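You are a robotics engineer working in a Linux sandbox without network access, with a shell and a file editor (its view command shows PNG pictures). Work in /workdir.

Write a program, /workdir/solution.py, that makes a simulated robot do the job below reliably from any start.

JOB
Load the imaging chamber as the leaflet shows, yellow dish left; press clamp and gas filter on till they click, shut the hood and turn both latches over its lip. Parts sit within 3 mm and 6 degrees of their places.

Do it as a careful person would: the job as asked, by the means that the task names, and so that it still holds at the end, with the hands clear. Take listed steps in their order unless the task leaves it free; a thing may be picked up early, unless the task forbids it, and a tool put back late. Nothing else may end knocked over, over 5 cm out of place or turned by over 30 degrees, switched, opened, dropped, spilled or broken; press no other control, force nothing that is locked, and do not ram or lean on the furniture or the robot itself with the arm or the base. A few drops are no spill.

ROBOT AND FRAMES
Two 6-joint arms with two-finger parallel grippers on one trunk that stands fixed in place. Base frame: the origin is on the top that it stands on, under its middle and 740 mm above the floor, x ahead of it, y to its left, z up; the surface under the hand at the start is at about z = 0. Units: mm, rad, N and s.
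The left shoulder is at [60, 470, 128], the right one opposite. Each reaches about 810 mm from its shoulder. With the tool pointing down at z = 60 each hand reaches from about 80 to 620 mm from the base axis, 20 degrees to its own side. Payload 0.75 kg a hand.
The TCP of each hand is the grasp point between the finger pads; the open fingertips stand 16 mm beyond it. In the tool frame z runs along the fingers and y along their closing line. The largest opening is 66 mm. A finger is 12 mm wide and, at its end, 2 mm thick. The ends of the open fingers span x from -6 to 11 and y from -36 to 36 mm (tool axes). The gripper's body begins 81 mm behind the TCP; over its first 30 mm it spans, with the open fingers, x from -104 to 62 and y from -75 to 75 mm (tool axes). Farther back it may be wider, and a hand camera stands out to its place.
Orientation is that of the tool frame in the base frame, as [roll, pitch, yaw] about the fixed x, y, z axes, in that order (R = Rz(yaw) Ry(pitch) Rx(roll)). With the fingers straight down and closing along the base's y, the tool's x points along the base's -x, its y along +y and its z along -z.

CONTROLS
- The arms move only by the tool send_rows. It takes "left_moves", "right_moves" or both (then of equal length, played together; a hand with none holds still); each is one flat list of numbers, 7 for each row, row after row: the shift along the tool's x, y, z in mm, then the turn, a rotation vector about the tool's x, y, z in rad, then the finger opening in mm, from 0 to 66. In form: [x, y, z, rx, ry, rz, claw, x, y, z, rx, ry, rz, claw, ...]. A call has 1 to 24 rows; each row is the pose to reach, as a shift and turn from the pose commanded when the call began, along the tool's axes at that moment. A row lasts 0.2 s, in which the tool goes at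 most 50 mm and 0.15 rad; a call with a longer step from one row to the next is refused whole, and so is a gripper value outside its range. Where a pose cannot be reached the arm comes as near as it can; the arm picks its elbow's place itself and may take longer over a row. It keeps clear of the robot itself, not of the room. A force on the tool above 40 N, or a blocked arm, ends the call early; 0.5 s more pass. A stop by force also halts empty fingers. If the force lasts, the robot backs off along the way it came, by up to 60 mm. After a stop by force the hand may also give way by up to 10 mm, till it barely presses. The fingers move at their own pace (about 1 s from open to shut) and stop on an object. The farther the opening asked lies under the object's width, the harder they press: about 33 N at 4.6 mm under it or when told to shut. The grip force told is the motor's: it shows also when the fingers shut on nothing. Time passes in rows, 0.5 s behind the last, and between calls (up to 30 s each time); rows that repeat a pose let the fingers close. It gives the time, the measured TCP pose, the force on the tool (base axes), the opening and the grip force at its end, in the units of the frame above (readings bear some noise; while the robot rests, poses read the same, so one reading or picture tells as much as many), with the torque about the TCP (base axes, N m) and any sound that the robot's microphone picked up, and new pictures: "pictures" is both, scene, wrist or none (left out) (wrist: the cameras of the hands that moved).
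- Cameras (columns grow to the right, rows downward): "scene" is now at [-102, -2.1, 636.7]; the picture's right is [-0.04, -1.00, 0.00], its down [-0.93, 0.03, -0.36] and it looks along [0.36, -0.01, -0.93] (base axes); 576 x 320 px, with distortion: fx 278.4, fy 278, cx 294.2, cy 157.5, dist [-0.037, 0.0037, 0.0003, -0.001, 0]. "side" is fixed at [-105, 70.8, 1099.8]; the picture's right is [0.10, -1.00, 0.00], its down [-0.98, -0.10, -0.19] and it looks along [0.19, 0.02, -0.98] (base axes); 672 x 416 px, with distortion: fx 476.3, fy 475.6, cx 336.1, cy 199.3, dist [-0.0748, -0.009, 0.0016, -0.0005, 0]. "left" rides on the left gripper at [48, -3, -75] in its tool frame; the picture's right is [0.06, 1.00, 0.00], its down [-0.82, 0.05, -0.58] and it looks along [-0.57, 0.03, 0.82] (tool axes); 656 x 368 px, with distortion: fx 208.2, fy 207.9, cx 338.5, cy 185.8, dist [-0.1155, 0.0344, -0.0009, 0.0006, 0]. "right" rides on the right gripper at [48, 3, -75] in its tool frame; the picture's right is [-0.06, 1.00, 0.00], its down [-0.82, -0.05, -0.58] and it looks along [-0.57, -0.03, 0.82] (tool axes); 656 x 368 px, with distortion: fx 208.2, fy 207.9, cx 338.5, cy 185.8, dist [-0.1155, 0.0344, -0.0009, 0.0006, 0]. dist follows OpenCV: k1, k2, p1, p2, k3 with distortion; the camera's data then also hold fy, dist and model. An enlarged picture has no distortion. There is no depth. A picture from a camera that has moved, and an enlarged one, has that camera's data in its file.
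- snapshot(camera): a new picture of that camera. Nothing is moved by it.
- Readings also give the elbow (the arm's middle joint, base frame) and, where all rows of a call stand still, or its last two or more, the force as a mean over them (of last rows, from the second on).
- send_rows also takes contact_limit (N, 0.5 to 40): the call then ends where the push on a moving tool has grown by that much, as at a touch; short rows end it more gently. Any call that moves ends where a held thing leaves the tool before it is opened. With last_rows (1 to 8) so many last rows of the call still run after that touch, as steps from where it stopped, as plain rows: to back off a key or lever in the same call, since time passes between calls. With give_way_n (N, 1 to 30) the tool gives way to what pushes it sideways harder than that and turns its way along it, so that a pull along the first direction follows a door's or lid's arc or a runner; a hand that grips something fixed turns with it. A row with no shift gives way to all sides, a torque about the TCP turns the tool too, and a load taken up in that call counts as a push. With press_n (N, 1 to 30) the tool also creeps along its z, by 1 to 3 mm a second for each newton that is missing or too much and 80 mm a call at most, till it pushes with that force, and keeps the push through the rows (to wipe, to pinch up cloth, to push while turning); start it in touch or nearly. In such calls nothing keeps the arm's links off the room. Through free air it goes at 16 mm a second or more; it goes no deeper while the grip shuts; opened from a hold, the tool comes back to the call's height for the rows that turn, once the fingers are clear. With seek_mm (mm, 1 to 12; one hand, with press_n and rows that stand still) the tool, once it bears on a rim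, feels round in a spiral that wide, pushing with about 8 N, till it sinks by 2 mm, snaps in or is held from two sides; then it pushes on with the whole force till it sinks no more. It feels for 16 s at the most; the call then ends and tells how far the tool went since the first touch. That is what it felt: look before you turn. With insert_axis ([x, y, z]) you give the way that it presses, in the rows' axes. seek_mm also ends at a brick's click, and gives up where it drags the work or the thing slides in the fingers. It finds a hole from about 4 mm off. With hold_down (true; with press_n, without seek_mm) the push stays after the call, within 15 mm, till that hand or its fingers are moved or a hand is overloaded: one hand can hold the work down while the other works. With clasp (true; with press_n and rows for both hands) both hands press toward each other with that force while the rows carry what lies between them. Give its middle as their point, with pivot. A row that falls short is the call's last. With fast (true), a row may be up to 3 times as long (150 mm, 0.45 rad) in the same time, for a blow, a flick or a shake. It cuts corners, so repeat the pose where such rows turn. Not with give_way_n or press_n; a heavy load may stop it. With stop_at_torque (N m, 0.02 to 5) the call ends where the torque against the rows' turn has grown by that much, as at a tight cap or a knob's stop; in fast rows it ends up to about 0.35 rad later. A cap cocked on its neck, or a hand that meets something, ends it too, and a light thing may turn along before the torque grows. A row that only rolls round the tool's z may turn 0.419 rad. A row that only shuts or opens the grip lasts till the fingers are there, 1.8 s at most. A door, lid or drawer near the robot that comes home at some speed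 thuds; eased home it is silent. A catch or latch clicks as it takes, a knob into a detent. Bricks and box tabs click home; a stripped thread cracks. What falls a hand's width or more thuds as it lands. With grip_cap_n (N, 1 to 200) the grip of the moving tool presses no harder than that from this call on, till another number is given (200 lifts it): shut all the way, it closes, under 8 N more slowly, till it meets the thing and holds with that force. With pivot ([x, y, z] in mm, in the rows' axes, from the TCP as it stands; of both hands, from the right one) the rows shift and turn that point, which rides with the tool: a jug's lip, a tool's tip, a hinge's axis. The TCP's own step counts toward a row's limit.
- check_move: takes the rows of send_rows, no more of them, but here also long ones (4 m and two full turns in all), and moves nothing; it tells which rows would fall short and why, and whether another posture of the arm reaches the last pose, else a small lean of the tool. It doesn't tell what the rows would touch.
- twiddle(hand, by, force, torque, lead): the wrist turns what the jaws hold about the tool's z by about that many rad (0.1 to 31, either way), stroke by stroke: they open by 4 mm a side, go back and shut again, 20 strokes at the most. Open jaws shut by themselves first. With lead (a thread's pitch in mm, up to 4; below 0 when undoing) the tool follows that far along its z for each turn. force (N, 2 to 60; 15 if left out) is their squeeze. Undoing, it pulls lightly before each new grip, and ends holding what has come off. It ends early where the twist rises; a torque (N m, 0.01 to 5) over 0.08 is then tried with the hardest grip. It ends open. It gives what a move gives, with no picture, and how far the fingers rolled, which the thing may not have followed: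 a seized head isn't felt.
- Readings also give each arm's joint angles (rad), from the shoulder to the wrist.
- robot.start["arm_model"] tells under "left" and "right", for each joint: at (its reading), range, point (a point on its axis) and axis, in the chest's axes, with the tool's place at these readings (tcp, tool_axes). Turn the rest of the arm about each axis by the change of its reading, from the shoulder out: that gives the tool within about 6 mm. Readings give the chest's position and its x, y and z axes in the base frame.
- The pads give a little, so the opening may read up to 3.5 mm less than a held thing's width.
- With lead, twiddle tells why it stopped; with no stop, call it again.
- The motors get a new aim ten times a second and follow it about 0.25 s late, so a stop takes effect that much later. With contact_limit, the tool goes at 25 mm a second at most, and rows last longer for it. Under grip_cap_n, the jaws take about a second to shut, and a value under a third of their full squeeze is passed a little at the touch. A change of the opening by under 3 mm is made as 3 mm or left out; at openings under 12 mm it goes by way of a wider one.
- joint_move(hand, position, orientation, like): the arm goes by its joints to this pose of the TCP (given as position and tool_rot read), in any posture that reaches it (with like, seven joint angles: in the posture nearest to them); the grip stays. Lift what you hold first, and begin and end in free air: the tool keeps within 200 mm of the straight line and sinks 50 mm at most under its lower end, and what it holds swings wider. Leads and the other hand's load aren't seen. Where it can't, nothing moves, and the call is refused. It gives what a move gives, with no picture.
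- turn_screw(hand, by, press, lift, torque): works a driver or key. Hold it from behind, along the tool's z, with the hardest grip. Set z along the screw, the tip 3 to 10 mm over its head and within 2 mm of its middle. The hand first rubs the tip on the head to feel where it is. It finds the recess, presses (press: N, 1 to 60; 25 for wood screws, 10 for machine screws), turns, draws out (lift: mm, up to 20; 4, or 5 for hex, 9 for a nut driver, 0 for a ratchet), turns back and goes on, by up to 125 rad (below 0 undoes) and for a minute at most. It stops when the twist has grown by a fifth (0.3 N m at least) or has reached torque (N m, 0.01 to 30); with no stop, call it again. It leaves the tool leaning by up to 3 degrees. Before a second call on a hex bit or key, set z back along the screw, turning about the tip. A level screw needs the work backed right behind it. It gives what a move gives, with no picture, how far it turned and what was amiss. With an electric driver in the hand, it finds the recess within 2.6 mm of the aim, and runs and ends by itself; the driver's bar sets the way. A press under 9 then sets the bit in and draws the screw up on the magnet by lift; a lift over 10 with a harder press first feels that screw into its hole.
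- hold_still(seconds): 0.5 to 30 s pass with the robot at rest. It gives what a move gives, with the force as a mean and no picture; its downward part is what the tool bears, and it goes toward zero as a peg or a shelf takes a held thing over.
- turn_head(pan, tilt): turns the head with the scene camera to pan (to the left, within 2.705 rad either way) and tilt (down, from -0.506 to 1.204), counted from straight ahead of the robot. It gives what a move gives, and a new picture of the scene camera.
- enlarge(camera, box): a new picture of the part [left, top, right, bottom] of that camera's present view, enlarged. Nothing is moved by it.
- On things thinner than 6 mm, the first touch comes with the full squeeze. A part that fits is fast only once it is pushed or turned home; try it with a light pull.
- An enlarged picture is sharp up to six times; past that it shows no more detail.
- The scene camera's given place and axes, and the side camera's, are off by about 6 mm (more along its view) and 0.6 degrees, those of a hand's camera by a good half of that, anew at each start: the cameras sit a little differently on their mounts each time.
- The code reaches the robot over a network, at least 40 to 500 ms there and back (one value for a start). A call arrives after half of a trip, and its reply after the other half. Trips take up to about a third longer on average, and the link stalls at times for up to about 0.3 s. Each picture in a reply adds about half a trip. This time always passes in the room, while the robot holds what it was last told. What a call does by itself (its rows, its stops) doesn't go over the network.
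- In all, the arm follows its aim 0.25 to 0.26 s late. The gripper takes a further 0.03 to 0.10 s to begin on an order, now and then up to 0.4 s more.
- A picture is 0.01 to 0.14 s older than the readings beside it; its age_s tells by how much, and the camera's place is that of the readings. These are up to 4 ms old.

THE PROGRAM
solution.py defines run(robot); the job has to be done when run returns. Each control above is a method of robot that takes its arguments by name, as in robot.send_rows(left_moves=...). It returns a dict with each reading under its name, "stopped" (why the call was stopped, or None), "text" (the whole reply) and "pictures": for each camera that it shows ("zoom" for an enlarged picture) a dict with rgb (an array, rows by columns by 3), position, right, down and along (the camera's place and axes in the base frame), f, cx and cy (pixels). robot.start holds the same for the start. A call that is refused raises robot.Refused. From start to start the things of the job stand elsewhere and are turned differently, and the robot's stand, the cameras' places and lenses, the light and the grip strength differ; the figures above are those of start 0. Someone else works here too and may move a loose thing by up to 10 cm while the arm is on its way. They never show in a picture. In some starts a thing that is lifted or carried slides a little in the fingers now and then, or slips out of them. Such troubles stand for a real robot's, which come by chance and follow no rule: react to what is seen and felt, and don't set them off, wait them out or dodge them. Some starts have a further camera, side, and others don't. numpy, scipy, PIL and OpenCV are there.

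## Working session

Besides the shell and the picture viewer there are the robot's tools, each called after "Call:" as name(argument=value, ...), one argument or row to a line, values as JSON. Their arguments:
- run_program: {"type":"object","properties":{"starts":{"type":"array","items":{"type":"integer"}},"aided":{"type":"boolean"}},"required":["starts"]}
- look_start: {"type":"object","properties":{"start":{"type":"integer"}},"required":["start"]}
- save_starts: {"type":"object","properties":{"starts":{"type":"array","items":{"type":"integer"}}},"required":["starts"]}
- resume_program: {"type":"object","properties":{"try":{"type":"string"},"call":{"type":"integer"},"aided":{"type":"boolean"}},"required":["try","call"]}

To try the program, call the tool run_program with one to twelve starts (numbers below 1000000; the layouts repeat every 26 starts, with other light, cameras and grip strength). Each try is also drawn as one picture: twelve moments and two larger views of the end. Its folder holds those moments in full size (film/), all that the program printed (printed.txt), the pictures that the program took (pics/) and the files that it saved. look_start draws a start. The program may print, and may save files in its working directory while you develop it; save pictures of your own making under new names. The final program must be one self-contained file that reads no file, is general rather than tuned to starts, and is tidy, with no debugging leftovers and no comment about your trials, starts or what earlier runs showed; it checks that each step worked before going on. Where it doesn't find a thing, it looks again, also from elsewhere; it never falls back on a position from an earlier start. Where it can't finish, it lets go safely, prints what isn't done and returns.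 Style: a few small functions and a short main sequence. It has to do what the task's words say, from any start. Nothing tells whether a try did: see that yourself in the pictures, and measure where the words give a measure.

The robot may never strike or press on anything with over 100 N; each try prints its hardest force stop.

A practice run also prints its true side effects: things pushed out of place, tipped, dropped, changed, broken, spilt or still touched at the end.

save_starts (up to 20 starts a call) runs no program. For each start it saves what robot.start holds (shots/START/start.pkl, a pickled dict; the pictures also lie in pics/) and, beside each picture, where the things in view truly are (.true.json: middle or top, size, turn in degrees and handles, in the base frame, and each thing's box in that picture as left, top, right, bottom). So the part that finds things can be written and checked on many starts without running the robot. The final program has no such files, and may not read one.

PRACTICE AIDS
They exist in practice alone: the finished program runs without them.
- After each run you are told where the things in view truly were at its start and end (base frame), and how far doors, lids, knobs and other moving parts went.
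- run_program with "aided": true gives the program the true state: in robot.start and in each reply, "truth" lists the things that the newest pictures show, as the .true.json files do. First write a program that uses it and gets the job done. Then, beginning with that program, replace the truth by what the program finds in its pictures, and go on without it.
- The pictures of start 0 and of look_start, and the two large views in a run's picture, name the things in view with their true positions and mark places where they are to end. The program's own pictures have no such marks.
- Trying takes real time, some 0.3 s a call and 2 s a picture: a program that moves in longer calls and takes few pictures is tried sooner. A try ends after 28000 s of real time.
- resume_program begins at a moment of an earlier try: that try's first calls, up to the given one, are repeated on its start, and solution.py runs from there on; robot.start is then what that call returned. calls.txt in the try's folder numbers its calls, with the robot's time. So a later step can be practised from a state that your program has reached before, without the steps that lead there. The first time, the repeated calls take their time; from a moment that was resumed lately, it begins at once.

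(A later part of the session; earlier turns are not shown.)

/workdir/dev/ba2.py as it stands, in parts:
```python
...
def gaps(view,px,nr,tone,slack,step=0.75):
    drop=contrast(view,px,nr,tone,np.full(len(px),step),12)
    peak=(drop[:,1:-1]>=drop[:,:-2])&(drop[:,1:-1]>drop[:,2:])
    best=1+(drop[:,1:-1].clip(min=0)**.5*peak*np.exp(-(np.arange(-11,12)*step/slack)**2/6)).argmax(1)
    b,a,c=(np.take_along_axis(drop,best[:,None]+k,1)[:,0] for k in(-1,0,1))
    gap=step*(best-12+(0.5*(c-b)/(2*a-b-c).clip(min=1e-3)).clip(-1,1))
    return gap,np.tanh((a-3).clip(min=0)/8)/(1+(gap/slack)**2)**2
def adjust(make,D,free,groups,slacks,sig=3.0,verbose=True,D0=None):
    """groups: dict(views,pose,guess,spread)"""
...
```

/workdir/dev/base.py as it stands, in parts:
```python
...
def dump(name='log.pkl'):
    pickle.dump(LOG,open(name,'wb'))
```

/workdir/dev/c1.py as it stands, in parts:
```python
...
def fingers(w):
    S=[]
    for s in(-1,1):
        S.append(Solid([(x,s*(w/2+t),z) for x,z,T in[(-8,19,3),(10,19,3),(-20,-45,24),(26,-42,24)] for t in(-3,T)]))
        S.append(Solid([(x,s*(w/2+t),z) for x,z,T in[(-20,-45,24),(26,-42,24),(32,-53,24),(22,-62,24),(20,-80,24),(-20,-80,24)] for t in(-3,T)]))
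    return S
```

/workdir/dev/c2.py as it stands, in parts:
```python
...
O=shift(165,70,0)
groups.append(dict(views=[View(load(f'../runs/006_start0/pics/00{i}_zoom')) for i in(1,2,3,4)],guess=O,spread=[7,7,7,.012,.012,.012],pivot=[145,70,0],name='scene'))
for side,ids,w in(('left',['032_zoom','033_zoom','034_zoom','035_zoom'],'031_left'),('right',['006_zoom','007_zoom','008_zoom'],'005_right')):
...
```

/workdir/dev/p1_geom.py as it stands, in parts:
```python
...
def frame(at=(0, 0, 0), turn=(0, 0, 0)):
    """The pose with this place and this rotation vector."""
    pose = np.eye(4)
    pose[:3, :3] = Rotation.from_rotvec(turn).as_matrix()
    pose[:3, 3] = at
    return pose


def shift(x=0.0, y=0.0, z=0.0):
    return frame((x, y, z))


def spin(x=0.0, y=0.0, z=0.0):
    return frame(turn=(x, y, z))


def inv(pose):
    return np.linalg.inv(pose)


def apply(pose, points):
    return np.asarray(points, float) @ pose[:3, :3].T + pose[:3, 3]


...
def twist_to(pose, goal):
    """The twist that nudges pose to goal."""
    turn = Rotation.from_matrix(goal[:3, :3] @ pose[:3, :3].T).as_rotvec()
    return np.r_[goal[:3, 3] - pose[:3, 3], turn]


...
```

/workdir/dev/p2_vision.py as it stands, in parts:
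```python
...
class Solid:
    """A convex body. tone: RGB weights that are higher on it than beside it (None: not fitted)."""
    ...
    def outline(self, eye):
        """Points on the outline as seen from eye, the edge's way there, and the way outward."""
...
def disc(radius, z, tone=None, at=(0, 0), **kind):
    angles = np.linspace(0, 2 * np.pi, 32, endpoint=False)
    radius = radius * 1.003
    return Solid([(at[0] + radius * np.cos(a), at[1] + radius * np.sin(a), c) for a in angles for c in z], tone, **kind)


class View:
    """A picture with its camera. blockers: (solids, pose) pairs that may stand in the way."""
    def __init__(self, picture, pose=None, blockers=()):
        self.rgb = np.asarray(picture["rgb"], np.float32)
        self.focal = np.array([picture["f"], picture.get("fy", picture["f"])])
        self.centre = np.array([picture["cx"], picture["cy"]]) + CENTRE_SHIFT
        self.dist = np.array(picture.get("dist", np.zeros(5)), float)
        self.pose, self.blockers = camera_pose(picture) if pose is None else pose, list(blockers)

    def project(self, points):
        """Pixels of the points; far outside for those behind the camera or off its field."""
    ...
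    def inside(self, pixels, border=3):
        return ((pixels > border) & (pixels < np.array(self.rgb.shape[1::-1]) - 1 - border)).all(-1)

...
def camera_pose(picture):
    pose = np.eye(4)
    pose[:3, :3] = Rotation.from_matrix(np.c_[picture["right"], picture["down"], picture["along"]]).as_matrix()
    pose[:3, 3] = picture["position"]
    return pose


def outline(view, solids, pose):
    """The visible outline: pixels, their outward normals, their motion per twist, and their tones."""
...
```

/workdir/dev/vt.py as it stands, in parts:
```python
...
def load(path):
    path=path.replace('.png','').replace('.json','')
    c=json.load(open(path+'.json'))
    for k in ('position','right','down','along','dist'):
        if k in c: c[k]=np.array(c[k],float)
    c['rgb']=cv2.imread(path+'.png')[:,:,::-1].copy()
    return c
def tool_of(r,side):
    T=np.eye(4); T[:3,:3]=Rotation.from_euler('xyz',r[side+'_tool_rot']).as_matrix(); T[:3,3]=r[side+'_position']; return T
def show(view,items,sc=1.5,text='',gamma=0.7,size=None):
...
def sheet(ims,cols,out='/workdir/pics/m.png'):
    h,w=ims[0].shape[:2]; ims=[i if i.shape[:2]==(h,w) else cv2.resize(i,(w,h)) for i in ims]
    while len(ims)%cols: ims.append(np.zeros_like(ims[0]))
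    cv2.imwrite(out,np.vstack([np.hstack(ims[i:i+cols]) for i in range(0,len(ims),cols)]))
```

```bash
cd /workdir/dev; sed -i 's/ + CENTRE_SHIFT$/ - 0.5/; /^CENTRE_SHIFT = 0.0$/,+2d' p2_vision.py; grep -n "0.5$\|CENTRE" p2_vision.py
cat > f4.py <<'E'
from vt import *
from scipy.optimize import least_squares
# groups: (start, hand) -> list of (picture, opening)
G=[]
for st in (0,3):
    L=pickle.load(open('../runs/010_start%d/log.pkl'%st,'rb'))
    for s in ('left','right'):
        F=[d for d in L if d.get('kind')=='finger' and d['side']==s]
        M=inv(tool_of(F[0],s))@camera_pose(F[0]['pictures'][s])
        G.append(dict(name='%d%s'%(st,s),M=M,pics=[(p,d[s+'_opening']) for d in F for p in (d['pictures'][s],d['zooms'][0])]))
for st in range(13):
    if st in(0,3): continue
    d=pickle.load(open('../shots/%d/start.pkl'%st,'rb'))
    for s in('left','right'):
        G.append(dict(name='%d%s'%(st,s),M=inv(tool_of(d,s))@camera_pose(d['pictures'][s]),pics=[(d['pictures'][s],d[s+'_opening'])]))
for g in G: print(g['name'],g['M'][:3,3],g['M'][:3,2],g['pics'][0][0]['f'],g['pics'][0][0]['cx'],g['pics'][0][0]['dist'],g['pics'][0][1])
pickle.dump(G,open('f4.pkl','wb'))
E
python3 f4.py
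```

```text
61:        self.centre = np.array([picture["cx"], picture["cy"]]) - 0.5
0left [ 48.05  -2.67 -74.59] [-0.57  0.03  0.82] 208.2 338.5 [-0.12  0.03 -0.    0.    0.  ] 66.0
0right [ 47.83   2.78 -74.17] [-0.57 -0.03  0.82] 208.2 338.5 [-0.12  0.03 -0.    0.    0.  ] 66.0
3left [ 48.    -3.06 -74.62] [-0.57  0.03  0.82] 208.2 338.5 [-0.12  0.03 -0.    0.    0.  ] 66.0
3right [ 47.7    3.   -73.89] [-0.57 -0.03  0.82] 208.2 338.5 [-0.12  0.03 -0.    0.    0.  ] 66.0
1left [ 47.99  -2.68 -74.66] [-0.57  0.03  0.82] 208.2 338.5 [-0.12  0.03 -0.    0.    0.  ] 65.9
1right [ 48.07   2.64 -74.3 ] [-0.57 -0.03  0.82] 208.2 338.5 [-0.12  0.03 -0.    0.    0.  ] 65.9
2left [ 48.09  -3.16 -74.43] [-0.57  0.03  0.82] 208.2 338.5 [-0.12  0.03 -0.    0.    0.  ] 66.1
2right [ 47.53   2.98 -74.24] [-0.57 -0.03  0.82] 208.2 338.5 [-0.12  0.03 -0.    0.    0.  ] 66.1
4left [ 48.12  -2.74 -74.5 ] [-0.57  0.03  0.82] 208.2 338.5 [-0.12  0.03 -0.    0.    0.  ] 65.9
4right [ 48.09   2.99 -74.23] [-0.57 -0.03  0.82] 208.2 338.5 [-0.12  0.03 -0.    0.    0.  ] 65.9
5left [ 47.8   -2.62 -74.52] [-0.57  0.03  0.82] 208.2 338.5 [-0.12  0.03 -0.    0.    0.  ] 65.9
5right [ 48.43   2.83 -74.45] [-0.57 -0.04  0.82] 208.2 338.5 [-0.12  0.03 -0.    0.    0.  ] 65.9
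6left [ 48.    -2.86 -74.75] [-0.57  0.03  0.82] 208.2 338.5 [-0.12  0.03 -0.    0.    0.  ] 65.9
6right [ 48.05   2.76 -74.04] [-0.57 -0.03  0.82] 208.2 338.5 [-0.12  0.03 -0.    0.    0.  ] 65.9
7left [ 47.84  -2.68 -74.84] [-0.57  0.03  0.82] 208.2 338.5 [-0.12  0.03 -0.    0.    0.  ] 66.1
7right [ 47.93   2.64 -74.06] [-0.57 -0.04  0.82] 208.2 338.5 [-0.12  0.03 -0.    0.    0.  ] 66.1
8left [ 47.76  -2.72 -74.91] [-0.57  0.03  0.82] 208.2 338.5 [-0.12  0.03 -0.    0.    0.  ] 66.0
8right [ 48.03   3.04 -74.17] [-0.57 -0.03  0.82] 208.2 338.5 [-0.12  0.03 -0.    0.    0.  ] 66.0
9left [ 47.85  -2.91 -74.74] [-0.57  0.03  0.82] 208.2 338.5 [-0.12  0.03 -0.    0.    0.  ] 66.0
9right [ 47.64   3.09 -74.14] [-0.57 -0.03  0.82] 208.2 338.5 [-0.12  0.03 -0.    0.    0.  ] 66.0
10left [ 47.63  -2.92 -74.86] [-0.57  0.04  0.82] 208.2 338.5 [-0.12  0.03 -0.    0.    0.  ] 65.9
10right [ 47.88   2.43 -74.27] [-0.57 -0.03  0.82] 208.2 338.5 [-0.12  0.03 -0.    0.    0.  ] 65.9
11left [ 48.13  -2.46 -74.57] [-0.57  0.03  0.82] 208.2 338.5 [-0.12  0.03 -0.    0.    0.  ] 66.0
11right [ 48.12   2.78 -74.06] [-0.57 -0.03  0.82] 208.2 338.5 [-0.12  0.03 -0.    0.    0.  ] 66.0
12left [ 48.    -2.85 -74.52] [-0.57  0.03  0.82] 208.2 338.5 [-0.12  0.03 -0.    0.    0.  ] 66.0
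12right [ 47.84   3.26 -74.36] [-0.57 -0.04  0.82] 208.2 338.5 [-0.12  0.03 -0.    0.    0.  ] 66.0
```

```bash
cd /workdir/dev; cat > f5.py <<'E'
from ba2 import *
from scipy.optimize import least_squares
G=pickle.load(open('f4.pkl','rb'))
for s in('left','right'):
    Ms=[g['M'] for g in G if g['name'].endswith(s)]
    M=frame(np.mean([m[:3,3] for m in Ms],0),Rotation.from_matrix([m[:3,:3] for m in Ms]).mean().as_rotvec()); print(s,M[:3,3],Rotation.from_matrix(M[:3,:3]).as_rotvec().round(4).tolist())
    for g in G:
        if g['name'].endswith(s): g['M']=M
# F(x,y) A B C R(x,y)
P=np.array([[-20,0,-30],[-4,0,16],[6,0,16],[6,2,16],[14,18,-20.]])
def solids(P,w):
    F,A,B,C,R=P
    pts=np.array([F,A,B,C,R,[B[0]+8,0,R[2]],[F[0],R[1],F[2]],[A[0],C[1],A[2]]])
    return [Solid((pts+[0,w/2,0])*[1,s,1],DARK,spacing=1.5) for s in(-1,1)]
def samples(P,w):
    F,A,B,C,R=P; out=[];tan=[]
    for s in(-1,1):
        for a,b,ts in((A,F,np.linspace(.02,.95,24)),(A,B,np.linspace(.15,.85,10)),(B,C,[.4,.5,.6]),(C,R,np.linspace(.03,.9,24))):
            for t in ts: out.append((a+(b-a)*t+[0,w/2,0])*[1,s,1]); tan.append((b-a)*[1,s,1]*(1 if a is A and b is F else -1)*s)
    return np.array(out),np.array(tan)
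if __name__=='__main__':
  ims=[]
  for g in G:
    pic,w=g['pics'][0]; v=View(pic,g['M'])
    g['pose'],q,_=fit([v],solids(P,w),np.eye(4),[3,3,3,.01,.01,.01]); print(g['name'],g['pose'][:3,3],q)
  P0=P.copy()
  for it,slack in enumerate((4,3,2,1.5,1,1,.7,.7)):
    obs=[]
    for n,g in enumerate(G):
        for pic,w in g['pics']:
            v=View(pic,g['M']); X,T=samples(P,w); Xw=apply(g['pose'],X); px=v.project(Xw); t=v.project(apply(g['pose'],X+T*1e-3))-px
            nr=t[:,::-1]*(1,-1)/np.linalg.norm(t,axis=1,keepdims=True)
            if it==0 and n==0: print(nr[[0,30,40,70]])
            sc=pic['f']/208; sg=1 if nr[0,0]>0 else -1; nr=nr*sg
            gap,wt=gaps(v,px,nr,np.tile(DARK,(len(px),1)),slack*sc**.5,max(.75,slack*sc**.5/4)); wt=wt*v.inside(px)
            obs.append((n,v,w,px+nr*gap[:,None],nr,np.sqrt(wt)))
    def res(x):
        Q=x[:15].reshape(5,3); r=[]; S={}
        poses=[frame(t[:3],t[3:]) for t in x[15:].reshape(-1,6)]
        for n,v,w,e,nr,wt in obs:
            if w not in S: S[w]=samples(Q,w)[0]
            r.append(((v.project(apply(poses[n],S[w]))-e)*nr).sum(1)*wt/.4)
        for g,T in zip(G,poses): r.append(twist_to(g['M'],inv(T)@g['M'])/[3,3,3,.007,.007,.007])
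        r.append(((Q-P0)/[[9,9,.01],[9,9,9],[9,9,9],[1,1,1],[9,9,.01]]).ravel()); r.append((Q[3]-Q[2])[[0,2]]/.3)
        return np.concatenate(r)
    x=np.r_[P.ravel(),np.concatenate([twist_to(np.eye(4),g['pose']) for g in G])]
    s=least_squares(res,x,x_scale='jac',max_nfev=3); x=s.x; P=x[:15].reshape(5,3)
    for g,t in zip(G,x[15:].reshape(-1,6)): g['pose']=frame(t[:3],t[3:])
    print(slack,np.sqrt(np.mean(s.fun**2)),np.mean([np.mean(o[5]**2>.15) for o in obs]),P.ravel())
  for g in G:
    e=twist_to(g['M'],inv(g['pose'])@g['M']); print(g['name'],e[:3],np.degrees(e[3:]))
  pickle.dump((P,G),open('f5.pkl','wb'))
  for g in G[:2]+G[4:8]:
    for pic,w in g['pics'][:2]: ims.append(show(View(pic,g['M']),[(solids(P,w),g['pose'])],1.4,g['name'],size=(918,515)))
  sheet(ims,2)
E
time python3 f5.py
```

```text
left [ 47.94  -2.79 -74.65] [-0.49, -0.4616, 1.4597]
right [ 47.93   2.86 -74.18] [-0.4687, -0.4977, 1.5743]
0left [-1.72 -1.73  0.72] 0.3592233009708738
0right [ 3.58 -2.33  0.64] 0.38349514563106796
3left [ 1.73 -2.96  1.08] 0.3883495145631068
3right [ 6.65  3.44 -2.76] 0.3883495145631068
1left [ 4.32 -0.23 -0.78] 0.4223300970873786
1right [-2.9  -0.53 -3.17] 0.3446601941747573
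2left [ 1.95 -1.59  1.4 ] 0.39805825242718446
2right [-0.83  0.   -2.84] 0.3592233009708738
4left [ 3.51  2.75 -1.42] 0.4223300970873786
4right [ 1.92 -0.21 -1.45] 0.3592233009708738
5left [2.6  0.62 0.72] 0.3883495145631068
5right [-1.64 -0.21 -1.53] 0.35436893203883496
6left [ 4.07 -1.43 -8.14] 0.3786407766990291
6right [ 1.74 -1.83 -2.7 ] 0.35436893203883496
7left [ 2.79 -1.91 -4.55] 0.39805825242718446
7right [ 4.02  3.3  -3.51] 0.38349514563106796
8left [ 1.86  0.3  -4.56] 0.3786407766990291
8right [ 3.1  -2.94 -3.93] 0.34951456310679613
9left [ 4.01 -1.32 -2.44] 0.3640776699029126
9right [ 0.46 -3.57 -3.2 ] 0.3737864077669903
10left [ 4.13  2.09 -1.99] 0.3786407766990291
10right [ 3.91 -2.67  0.52] 0.34951456310679613
11left [ 6.52 -0.5  -0.54] 0.3737864077669903
11right [ 3.37 -1.17 -2.9 ] 0.3592233009708738
12left [ 0.16 -3.69 -2.94] 0.3786407766990291
12right [ 2.15 -0.9  -2.35] 0.3592233009708738
[[-0.96 -0.26]
 [-0.99  0.14]
 [ 0.28  0.96]
 [ 0.98 -0.18]]
[[-0.96 -0.26]
 [-0.99  0.16]
 [ 0.26  0.97]
 [ 0.98 -0.18]]
[[-0.98 -0.2 ]
 [-1.    0.08]
 [ 0.31  0.95]
 [ 0.99 -0.11]]
[[-0.98 -0.19]
 [-1.    0.09]
 [ 0.3   0.95]
 [ 0.99 -0.12]]
[[-0.99 -0.13]
 [-1.    0.02]
 [ 0.36  0.93]
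 [ 1.   -0.05]]
[[-0.99 -0.13]
 [-1.    0.03]
 [ 0.35  0.94]
 [ 1.   -0.05]]
[[-1.   -0.08]
 [-1.   -0.02]
 [ 0.39  0.92]
 [ 1.   -0.  ]]
[[-1.   -0.08]
 [-1.   -0.02]
 [ 0.39  0.92]
 [ 1.   -0.  ]]
4 1.9299411269294287 0.7984213721918643 [-16.17   1.82 -30.    -1.71   0.19  14.72   8.06  -0.29  12.93   7.83   1.63  13.1   14.48  16.28 -20.  ]
3 1.0870890699552334 0.9294171220400729 [-17.49   3.59 -30.    -2.33  -0.1   14.01   7.58  -0.09  13.87   7.52   1.38  14.07  14.32  16.54 -20.  ]
2 0.5426141149743369 0.9661505768063146 [-19.01   4.48 -30.    -2.28  -0.16  15.91   7.55  -0.07  16.08   7.52   1.39  16.36  14.74  17.64 -20.  ]
1.5 0.44432204061221975 0.9611414693381906 [-19.08   4.57 -30.    -2.29  -0.16  15.92   7.54  -0.07  16.11   7.52   1.42  16.35  14.72  17.73 -20.  ]
1 0.40253159437679514 0.9597753491196115 [-19.06   4.57 -30.    -2.29  -0.16  15.86   7.54  -0.07  16.05   7.52   1.44  16.25  14.7   17.73 -20.  ]
1 0.401841339656227 0.9594717668488161 [-19.06   4.57 -30.    -2.29  -0.16  15.86   7.54  -0.07  16.05   7.52   1.44  16.24  14.7   17.73 -20.  ]
0.7 0.3744052209557697 0.9581056466302367 [-19.06   4.57 -30.    -2.29  -0.16  15.85   7.55  -0.07  16.05   7.52   1.45  16.23  14.69  17.72 -20.  ]
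0.7 0.3739356109307112 0.957953855494839 [-19.06   4.57 -30.    -2.29  -0.16  15.86   7.55  -0.07  16.05   7.52   1.46  16.23  14.7   17.72 -20.  ]
0left [ 3.6   1.04 -1.5 ] [-0.56 -0.32 -0.14]
0right [-2.59  3.11 -1.52] [0.1  0.24 0.44]
3left [ 0.05  2.26 -2.34] [-0.03 -0.16 -0.47]
3right [-5.34 -3.23  2.3 ] [ 0.03 -0.03  0.22]
1left [-3.32 -0.44 -0.12] [-0.18  0.26 -0.39]
1right [ 4.99  0.63 -0.29] [ 0.35  0.16 -0.12]
2left [-1.01  1.24 -1.03] [-0.1   0.03 -0.11]
2right [3.11 0.26 0.95] [ 0.37 -0.37  0.15]
4left [-2.48 -2.52  0.4 ] [-0.09  0.29  0.06]
4right [-0.06  0.53 -1.22] [0.25 0.08 0.29]
5left [-1.1  -1.11 -2.32] [-0.2   0.07  0.07]
5right [ 3.85  0.83 -0.62] [-0.18 -0.27  0.55]
6left [-2.66  1.48  6.96] [ 0.02  0.04 -0.03]
6right [ 2.04  2.23 -4.25] [-0.14 -0.27  0.42]
7left [ 0.42  1.57 -2.08] [-0.27  0.05 -0.29]
7right [-2.7  -2.85  3.61] [ 0.42 -0.16 -0.18]
8left [-0.87 -1.08  4.61] [-0.16  0.05 -0.44]
8right [-0.98  3.1   0.99] [ 0.17 -0.04 -0.01]
9left [-2.3   1.78 -1.32] [-1.05  0.44  1.14]
9right [0.69 3.91 3.14] [ 0.06 -0.03  0.23]
10left [-0.94 -2.28 -3.8 ] [-0.07 -0.15  0.12]
10right [-1.49  3.96 -4.42] [ 0.4  -0.08  0.42]
11left [-5.15  0.09 -0.43] [-0.33  0.03  0.04]
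11right [-0.6   0.88 -1.89] [ 0.03 -0.08  0.08]
12left [1.04 2.83 2.92] [-0.44 -0.05 -0.23]
12right [-0.43  0.91  1.13] [ 0.02 -0.14  0.02]
real	0m53.458s
user	0m58.501s
sys	0m0.539s
```

View /workdir/pics/m.png

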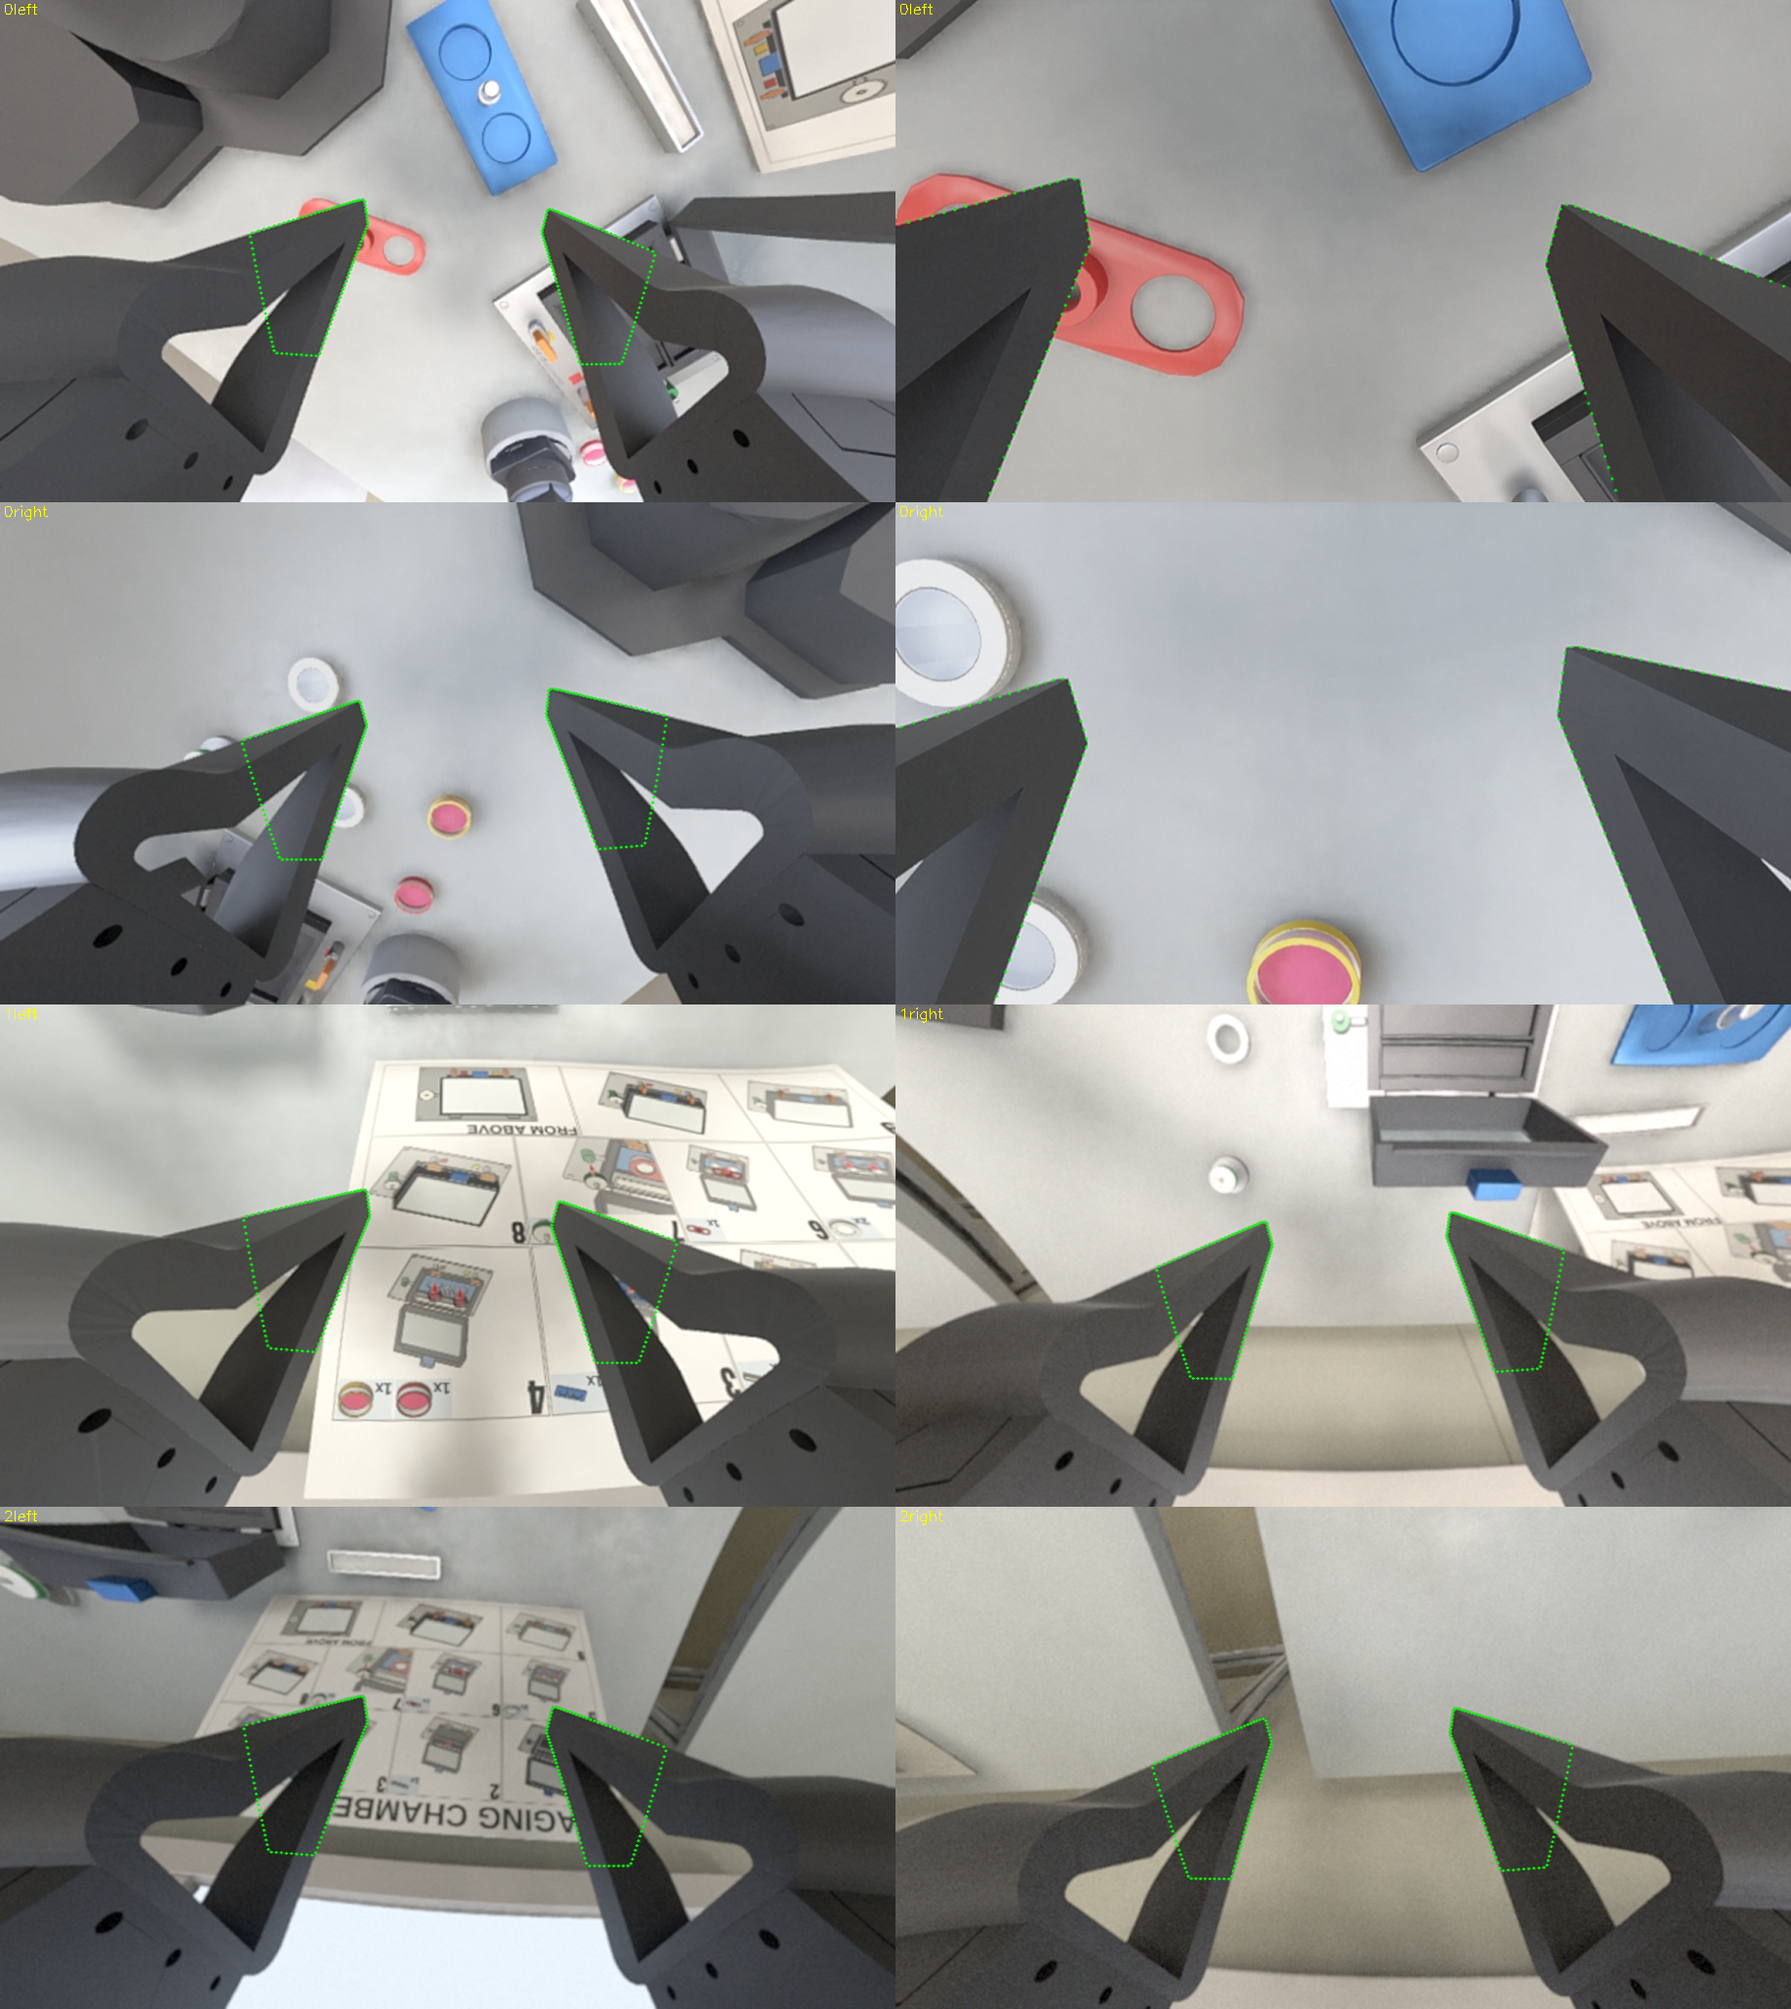

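```bash
cd /workdir/dev; cat > d1.py <<'E'
from ba2 import *
from c1 import fingers
TR=json.load(open('../shots/0/pics/000_scene.true.json'))['things']
def tp(i): t=TR[i]; return shift(t['centre'][0],t['centre'][1],t['foot_top_z'][0])@spin(z=np.radians(t['yaw']))
def flat(r,z,tone,at=(0,0)): return disc(r,(z,z+.05),tone,at,hides=False)
NEG=lambda t: tuple(-np.array(t))
def trough(d): return [box((-70,70),(-d['w'],d['w']),(0,d['h']),ANY),box((-70,70),(-d['w'],d['w']),(d['h'],d['h']+.05),BRIGHT,hides=False),box((-d['il'],d['il']),(-d['iw'],d['iw']),(d['h'],d['h']+.05),ANY,hides=False)]
def carrier(d): return [box((-70,70),(-d['w'],d['w']),(0,d['h']),BLUE),flat(d['r'],d['h'],ANY,(d['c'],0)),flat(d['r'],d['h'],ANY,(-d['c'],0)),disc(d['r1'],(d['h'],d['z1']),NEG(BLUE)),disc(d['r2'],(d['z1'],d['z2']),NEG(BLUE))]
def dish(d,t=YELLOW): return [flat(17.5,d['h'],t),flat(d['ri'],d['h'],NEG(t)),disc(d['rb'],(d['b0'],d['b1']),t)]
def cover(d): return [disc(20.5,(0,d['h']),ANY),flat(20.5,d['h'],BRIGHT),flat(d['ri'],d['h'],DARK)]
def clamp(d):
    a=np.linspace(-np.pi/2,np.pi/2,9)
    return [Solid([(s*(57-d['w']+d['w']*np.cos(k)),d['w']*np.sin(k),z) for s in(-1,1) for k in a for z in(0,d['h'])],RED),flat(d['r'],d['h'],NEG(RED),(d['c'],0)),flat(d['r'],d['h'],NEG(RED),(-d['c'],0)),disc(d['rh'],(d['h'],d['zh']),ANY),flat(d['rh'],d['zh'],ANY),flat(d['ri'],d['zh'],DARK)]
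def filt(d): return [disc(d['rg'],(d['g0'],d['g1']),GREEN),disc(15,(d['w0'],d['w1']),None),flat(15,d['w1'],BRIGHT),disc(d['rn'],(d['w1'],d['zn']),ANY),disc(d['rs'],(d['zp'],d['w0']),DARK),disc(d['rp'],(d['z0'],d['zp']),ANY)]
M=dict(trough=(trough,dict(w=12,h=19,il=68,iw=10),0),carrier=(carrier,dict(w=30,h=8,r=18.7,c=34,r1=7,z1=22,r2=5.7,z2=33),1),
 dish=(dish,dict(h=14,ri=15.3,rb=17.7,b0=1,b1=7),2),cover=(cover,dict(h=10,ri=12.6),3),clamp=(clamp,dict(w=22,h=3,r=14.5,c=34,rh=11.5,zh=16.5,ri=6.5),6),
 filt=(filt,dict(rg=15.2,g0=13,g1=21,w0=12,w1=22,rn=3,zn=32,rs=6.7,zp=0,rp=21.5,z0=-8),7))
if __name__=='__main__':
  name=sys.argv[1]; make,D,i=M[name]
  files=sorted(glob.glob('../runs/006_start0/pics/0*_zoom.png')+glob.glob('../runs/008_start0/pics/0*_zoom.png')+glob.glob('../runs/008_start0/pics/0[0-9][1-9]_[lr]*.png')+glob.glob('../runs/010_start0/pics/*zoom.png')[:1]+glob.glob('../runs/009_start0/pics/*.png'))
  G=[]
  for f in files:
    if '000_' in f or 'scene' in f or 'side' in f: continue
    c=load(f); v=View(c); P=tp(i); wrist='006_start' not in f
    dist=np.linalg.norm(P[:3,3]-v.pose[:3,3]); scale=c['f']/dist
    if scale<1.3 or not v.inside(v.project(P[:3,3]),30)[0]: continue
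    if wrist:
        T=v.pose@inv(frame([48,0,-74.5],[-0.48,-0.48,1.52])); v.blockers=[(fingers(64),T)]
    S=make(D)
    if len(outline(v,S,P)[0])<.6*len(outline(View(c),S,P)[0]): continue
    best=max((fit([v],S,P,[8,8,8,.03,.03,.03]) for k in range(3)),key=lambda r:r[1])
    print(f,'%.1f'%scale,best[0][:3,3]-P[:3,3],'%.2f'%best[1])
    if best[1]>.45: G.append(dict(views=[v],pose=best[0],guess=P,spread=[8,8,8,.04,.04,.04],f=f))
  D=adjust(make,D,list(D),G,[3,3,2,2,1.5,1.5,1,1,1],sig=1.5)
  ims=[]
  for g in G[:12]:
    v=g['views'][0]; S=make(D); px=outline(v,S,g['pose'])[0]; c=(px.min(0)+px.max(0))/2; ext=max((px.max(0)-px.min(0))*[1,1.5])*1.3; sc=600/ext
    im=show(v,[(S,g['pose'])],sc,''); im=cv2.getRectSubPix(im,(600,400),tuple(map(float,c*sc))); cv2.putText(im,g['f'][8:]+' %.2f'%g['q'],(3,14),0,.5,(0,255,255)); ims.append(im)
  sheet(ims,3,'/workdir/pics/d_%s.png'%name)
E
for n in trough carrier dish; do python3 d1.py $n; done > /tmp/a.txt 2>&1 & for n in cover clamp filt; do python3 d1.py $n; done; wait; cat /tmp/a.txt
```

```text
../runs/006_start0/pics/009_zoom.png 2.4 [ -4.75  -4.9  -14.77] 0.81
../runs/008_start0/pics/019_zoom.png 6.7 [ 4.31  2.05 -0.81] 0.82
../runs/009_start0/pics/028_zoom.png 1.7 [ 1.6   0.96 -2.18] 0.83
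../runs/009_start0/pics/030_zoom.png 1.8 [ 2.94  1.66 -3.33] 0.70
q 0.959 h=8.98(0.06) ri=12.96(0.04)
../runs/006_start0/pics/012_zoom.png 2.3 [ -2.12   1.14 -14.41] 0.70
q 0.906 w=21.87(0.11) h=0.70(0.44) r=13.58(0.06) c=33.51(0.10) rh=11.08(0.06) zh=14.40(0.56) ri=6.37(0.07)
../runs/006_start0/pics/011_zoom.png 2.2 [-7.61 -4.48 -8.17] 0.62
../runs/006_start0/pics/013_zoom.png 2.2 [-7.95 -4.37 -7.47] 0.63
../runs/008_start0/pics/014_zoom.png 7.2 [ 2.1  -4.21 -2.55] 0.35
../runs/009_start0/pics/028_zoom.png 1.9 [ 1.72  3.52 -0.21] 0.60
q 0.676 rg=15.27(0.13) g0=13.81(0.72) g1=21.06(1.49) w0=12.00(1.50) w1=21.06(0.69) rn=2.67(0.09) zn=32.16(0.73) rs=6.35(1.27) zp=0.17(0.84) rp=21.39(0.15) z0=-8.60(0.76)
../runs/006_start0/pics/006_zoom.png 2.1 [ -1.21  -2.3  -13.18] 0.66
../runs/008_start0/pics/008_zoom.png 2.1 [ 12.4    0.11 -17.75] 0.35
../runs/008_start0/pics/048_zoom.png 4.8 [11.4   1.83 -2.07] 0.67
../runs/009_start0/pics/058_zoom.png 1.9 [ -3.69   0.39 -18.31] 0.68
q 0.954 w=11.65(0.10) h=20.03(0.49) il=67.52(0.15) iw=9.02(0.08)
../runs/006_start0/pics/007_zoom.png 2.1 [  0.18   0.41 -15.37] 0.67
../runs/008_start0/pics/041_zoom.png 2.0 [-4.17  4.14 -1.18] 0.61
../runs/009_start0/pics/060_zoom.png 1.9 [  8.46   7.55 -11.49] 0.75
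q 0.913 w=29.81(0.09) h=6.33(0.22) r=19.24(0.05) c=34.12(0.07) r1=7.84(0.08) z1=20.60(0.32) r2=7.86(0.11) z2=29.07(0.40)
../runs/006_start0/pics/008_zoom.png 2.4 [-7.53 -2.39 -6.43] 0.83
../runs/006_start0/pics/010_zoom.png 2.4 [-7.72 -2.33 -6.09] 0.81
../runs/008_start0/pics/018_right.png 1.4 [ 4.31  0.73 -2.26] 0.77
../runs/008_start0/pics/024_zoom.png 7.0 [3.41 4.69 0.84] 0.66
../runs/009_start0/pics/030_zoom.png 2.3 [ 2.81 -2.17 -0.81] 0.83
q 0.883 h=13.64(0.84) ri=15.25(0.04) rb=17.63(0.05) b0=1.16(0.84) b1=6.94(0.84)
```

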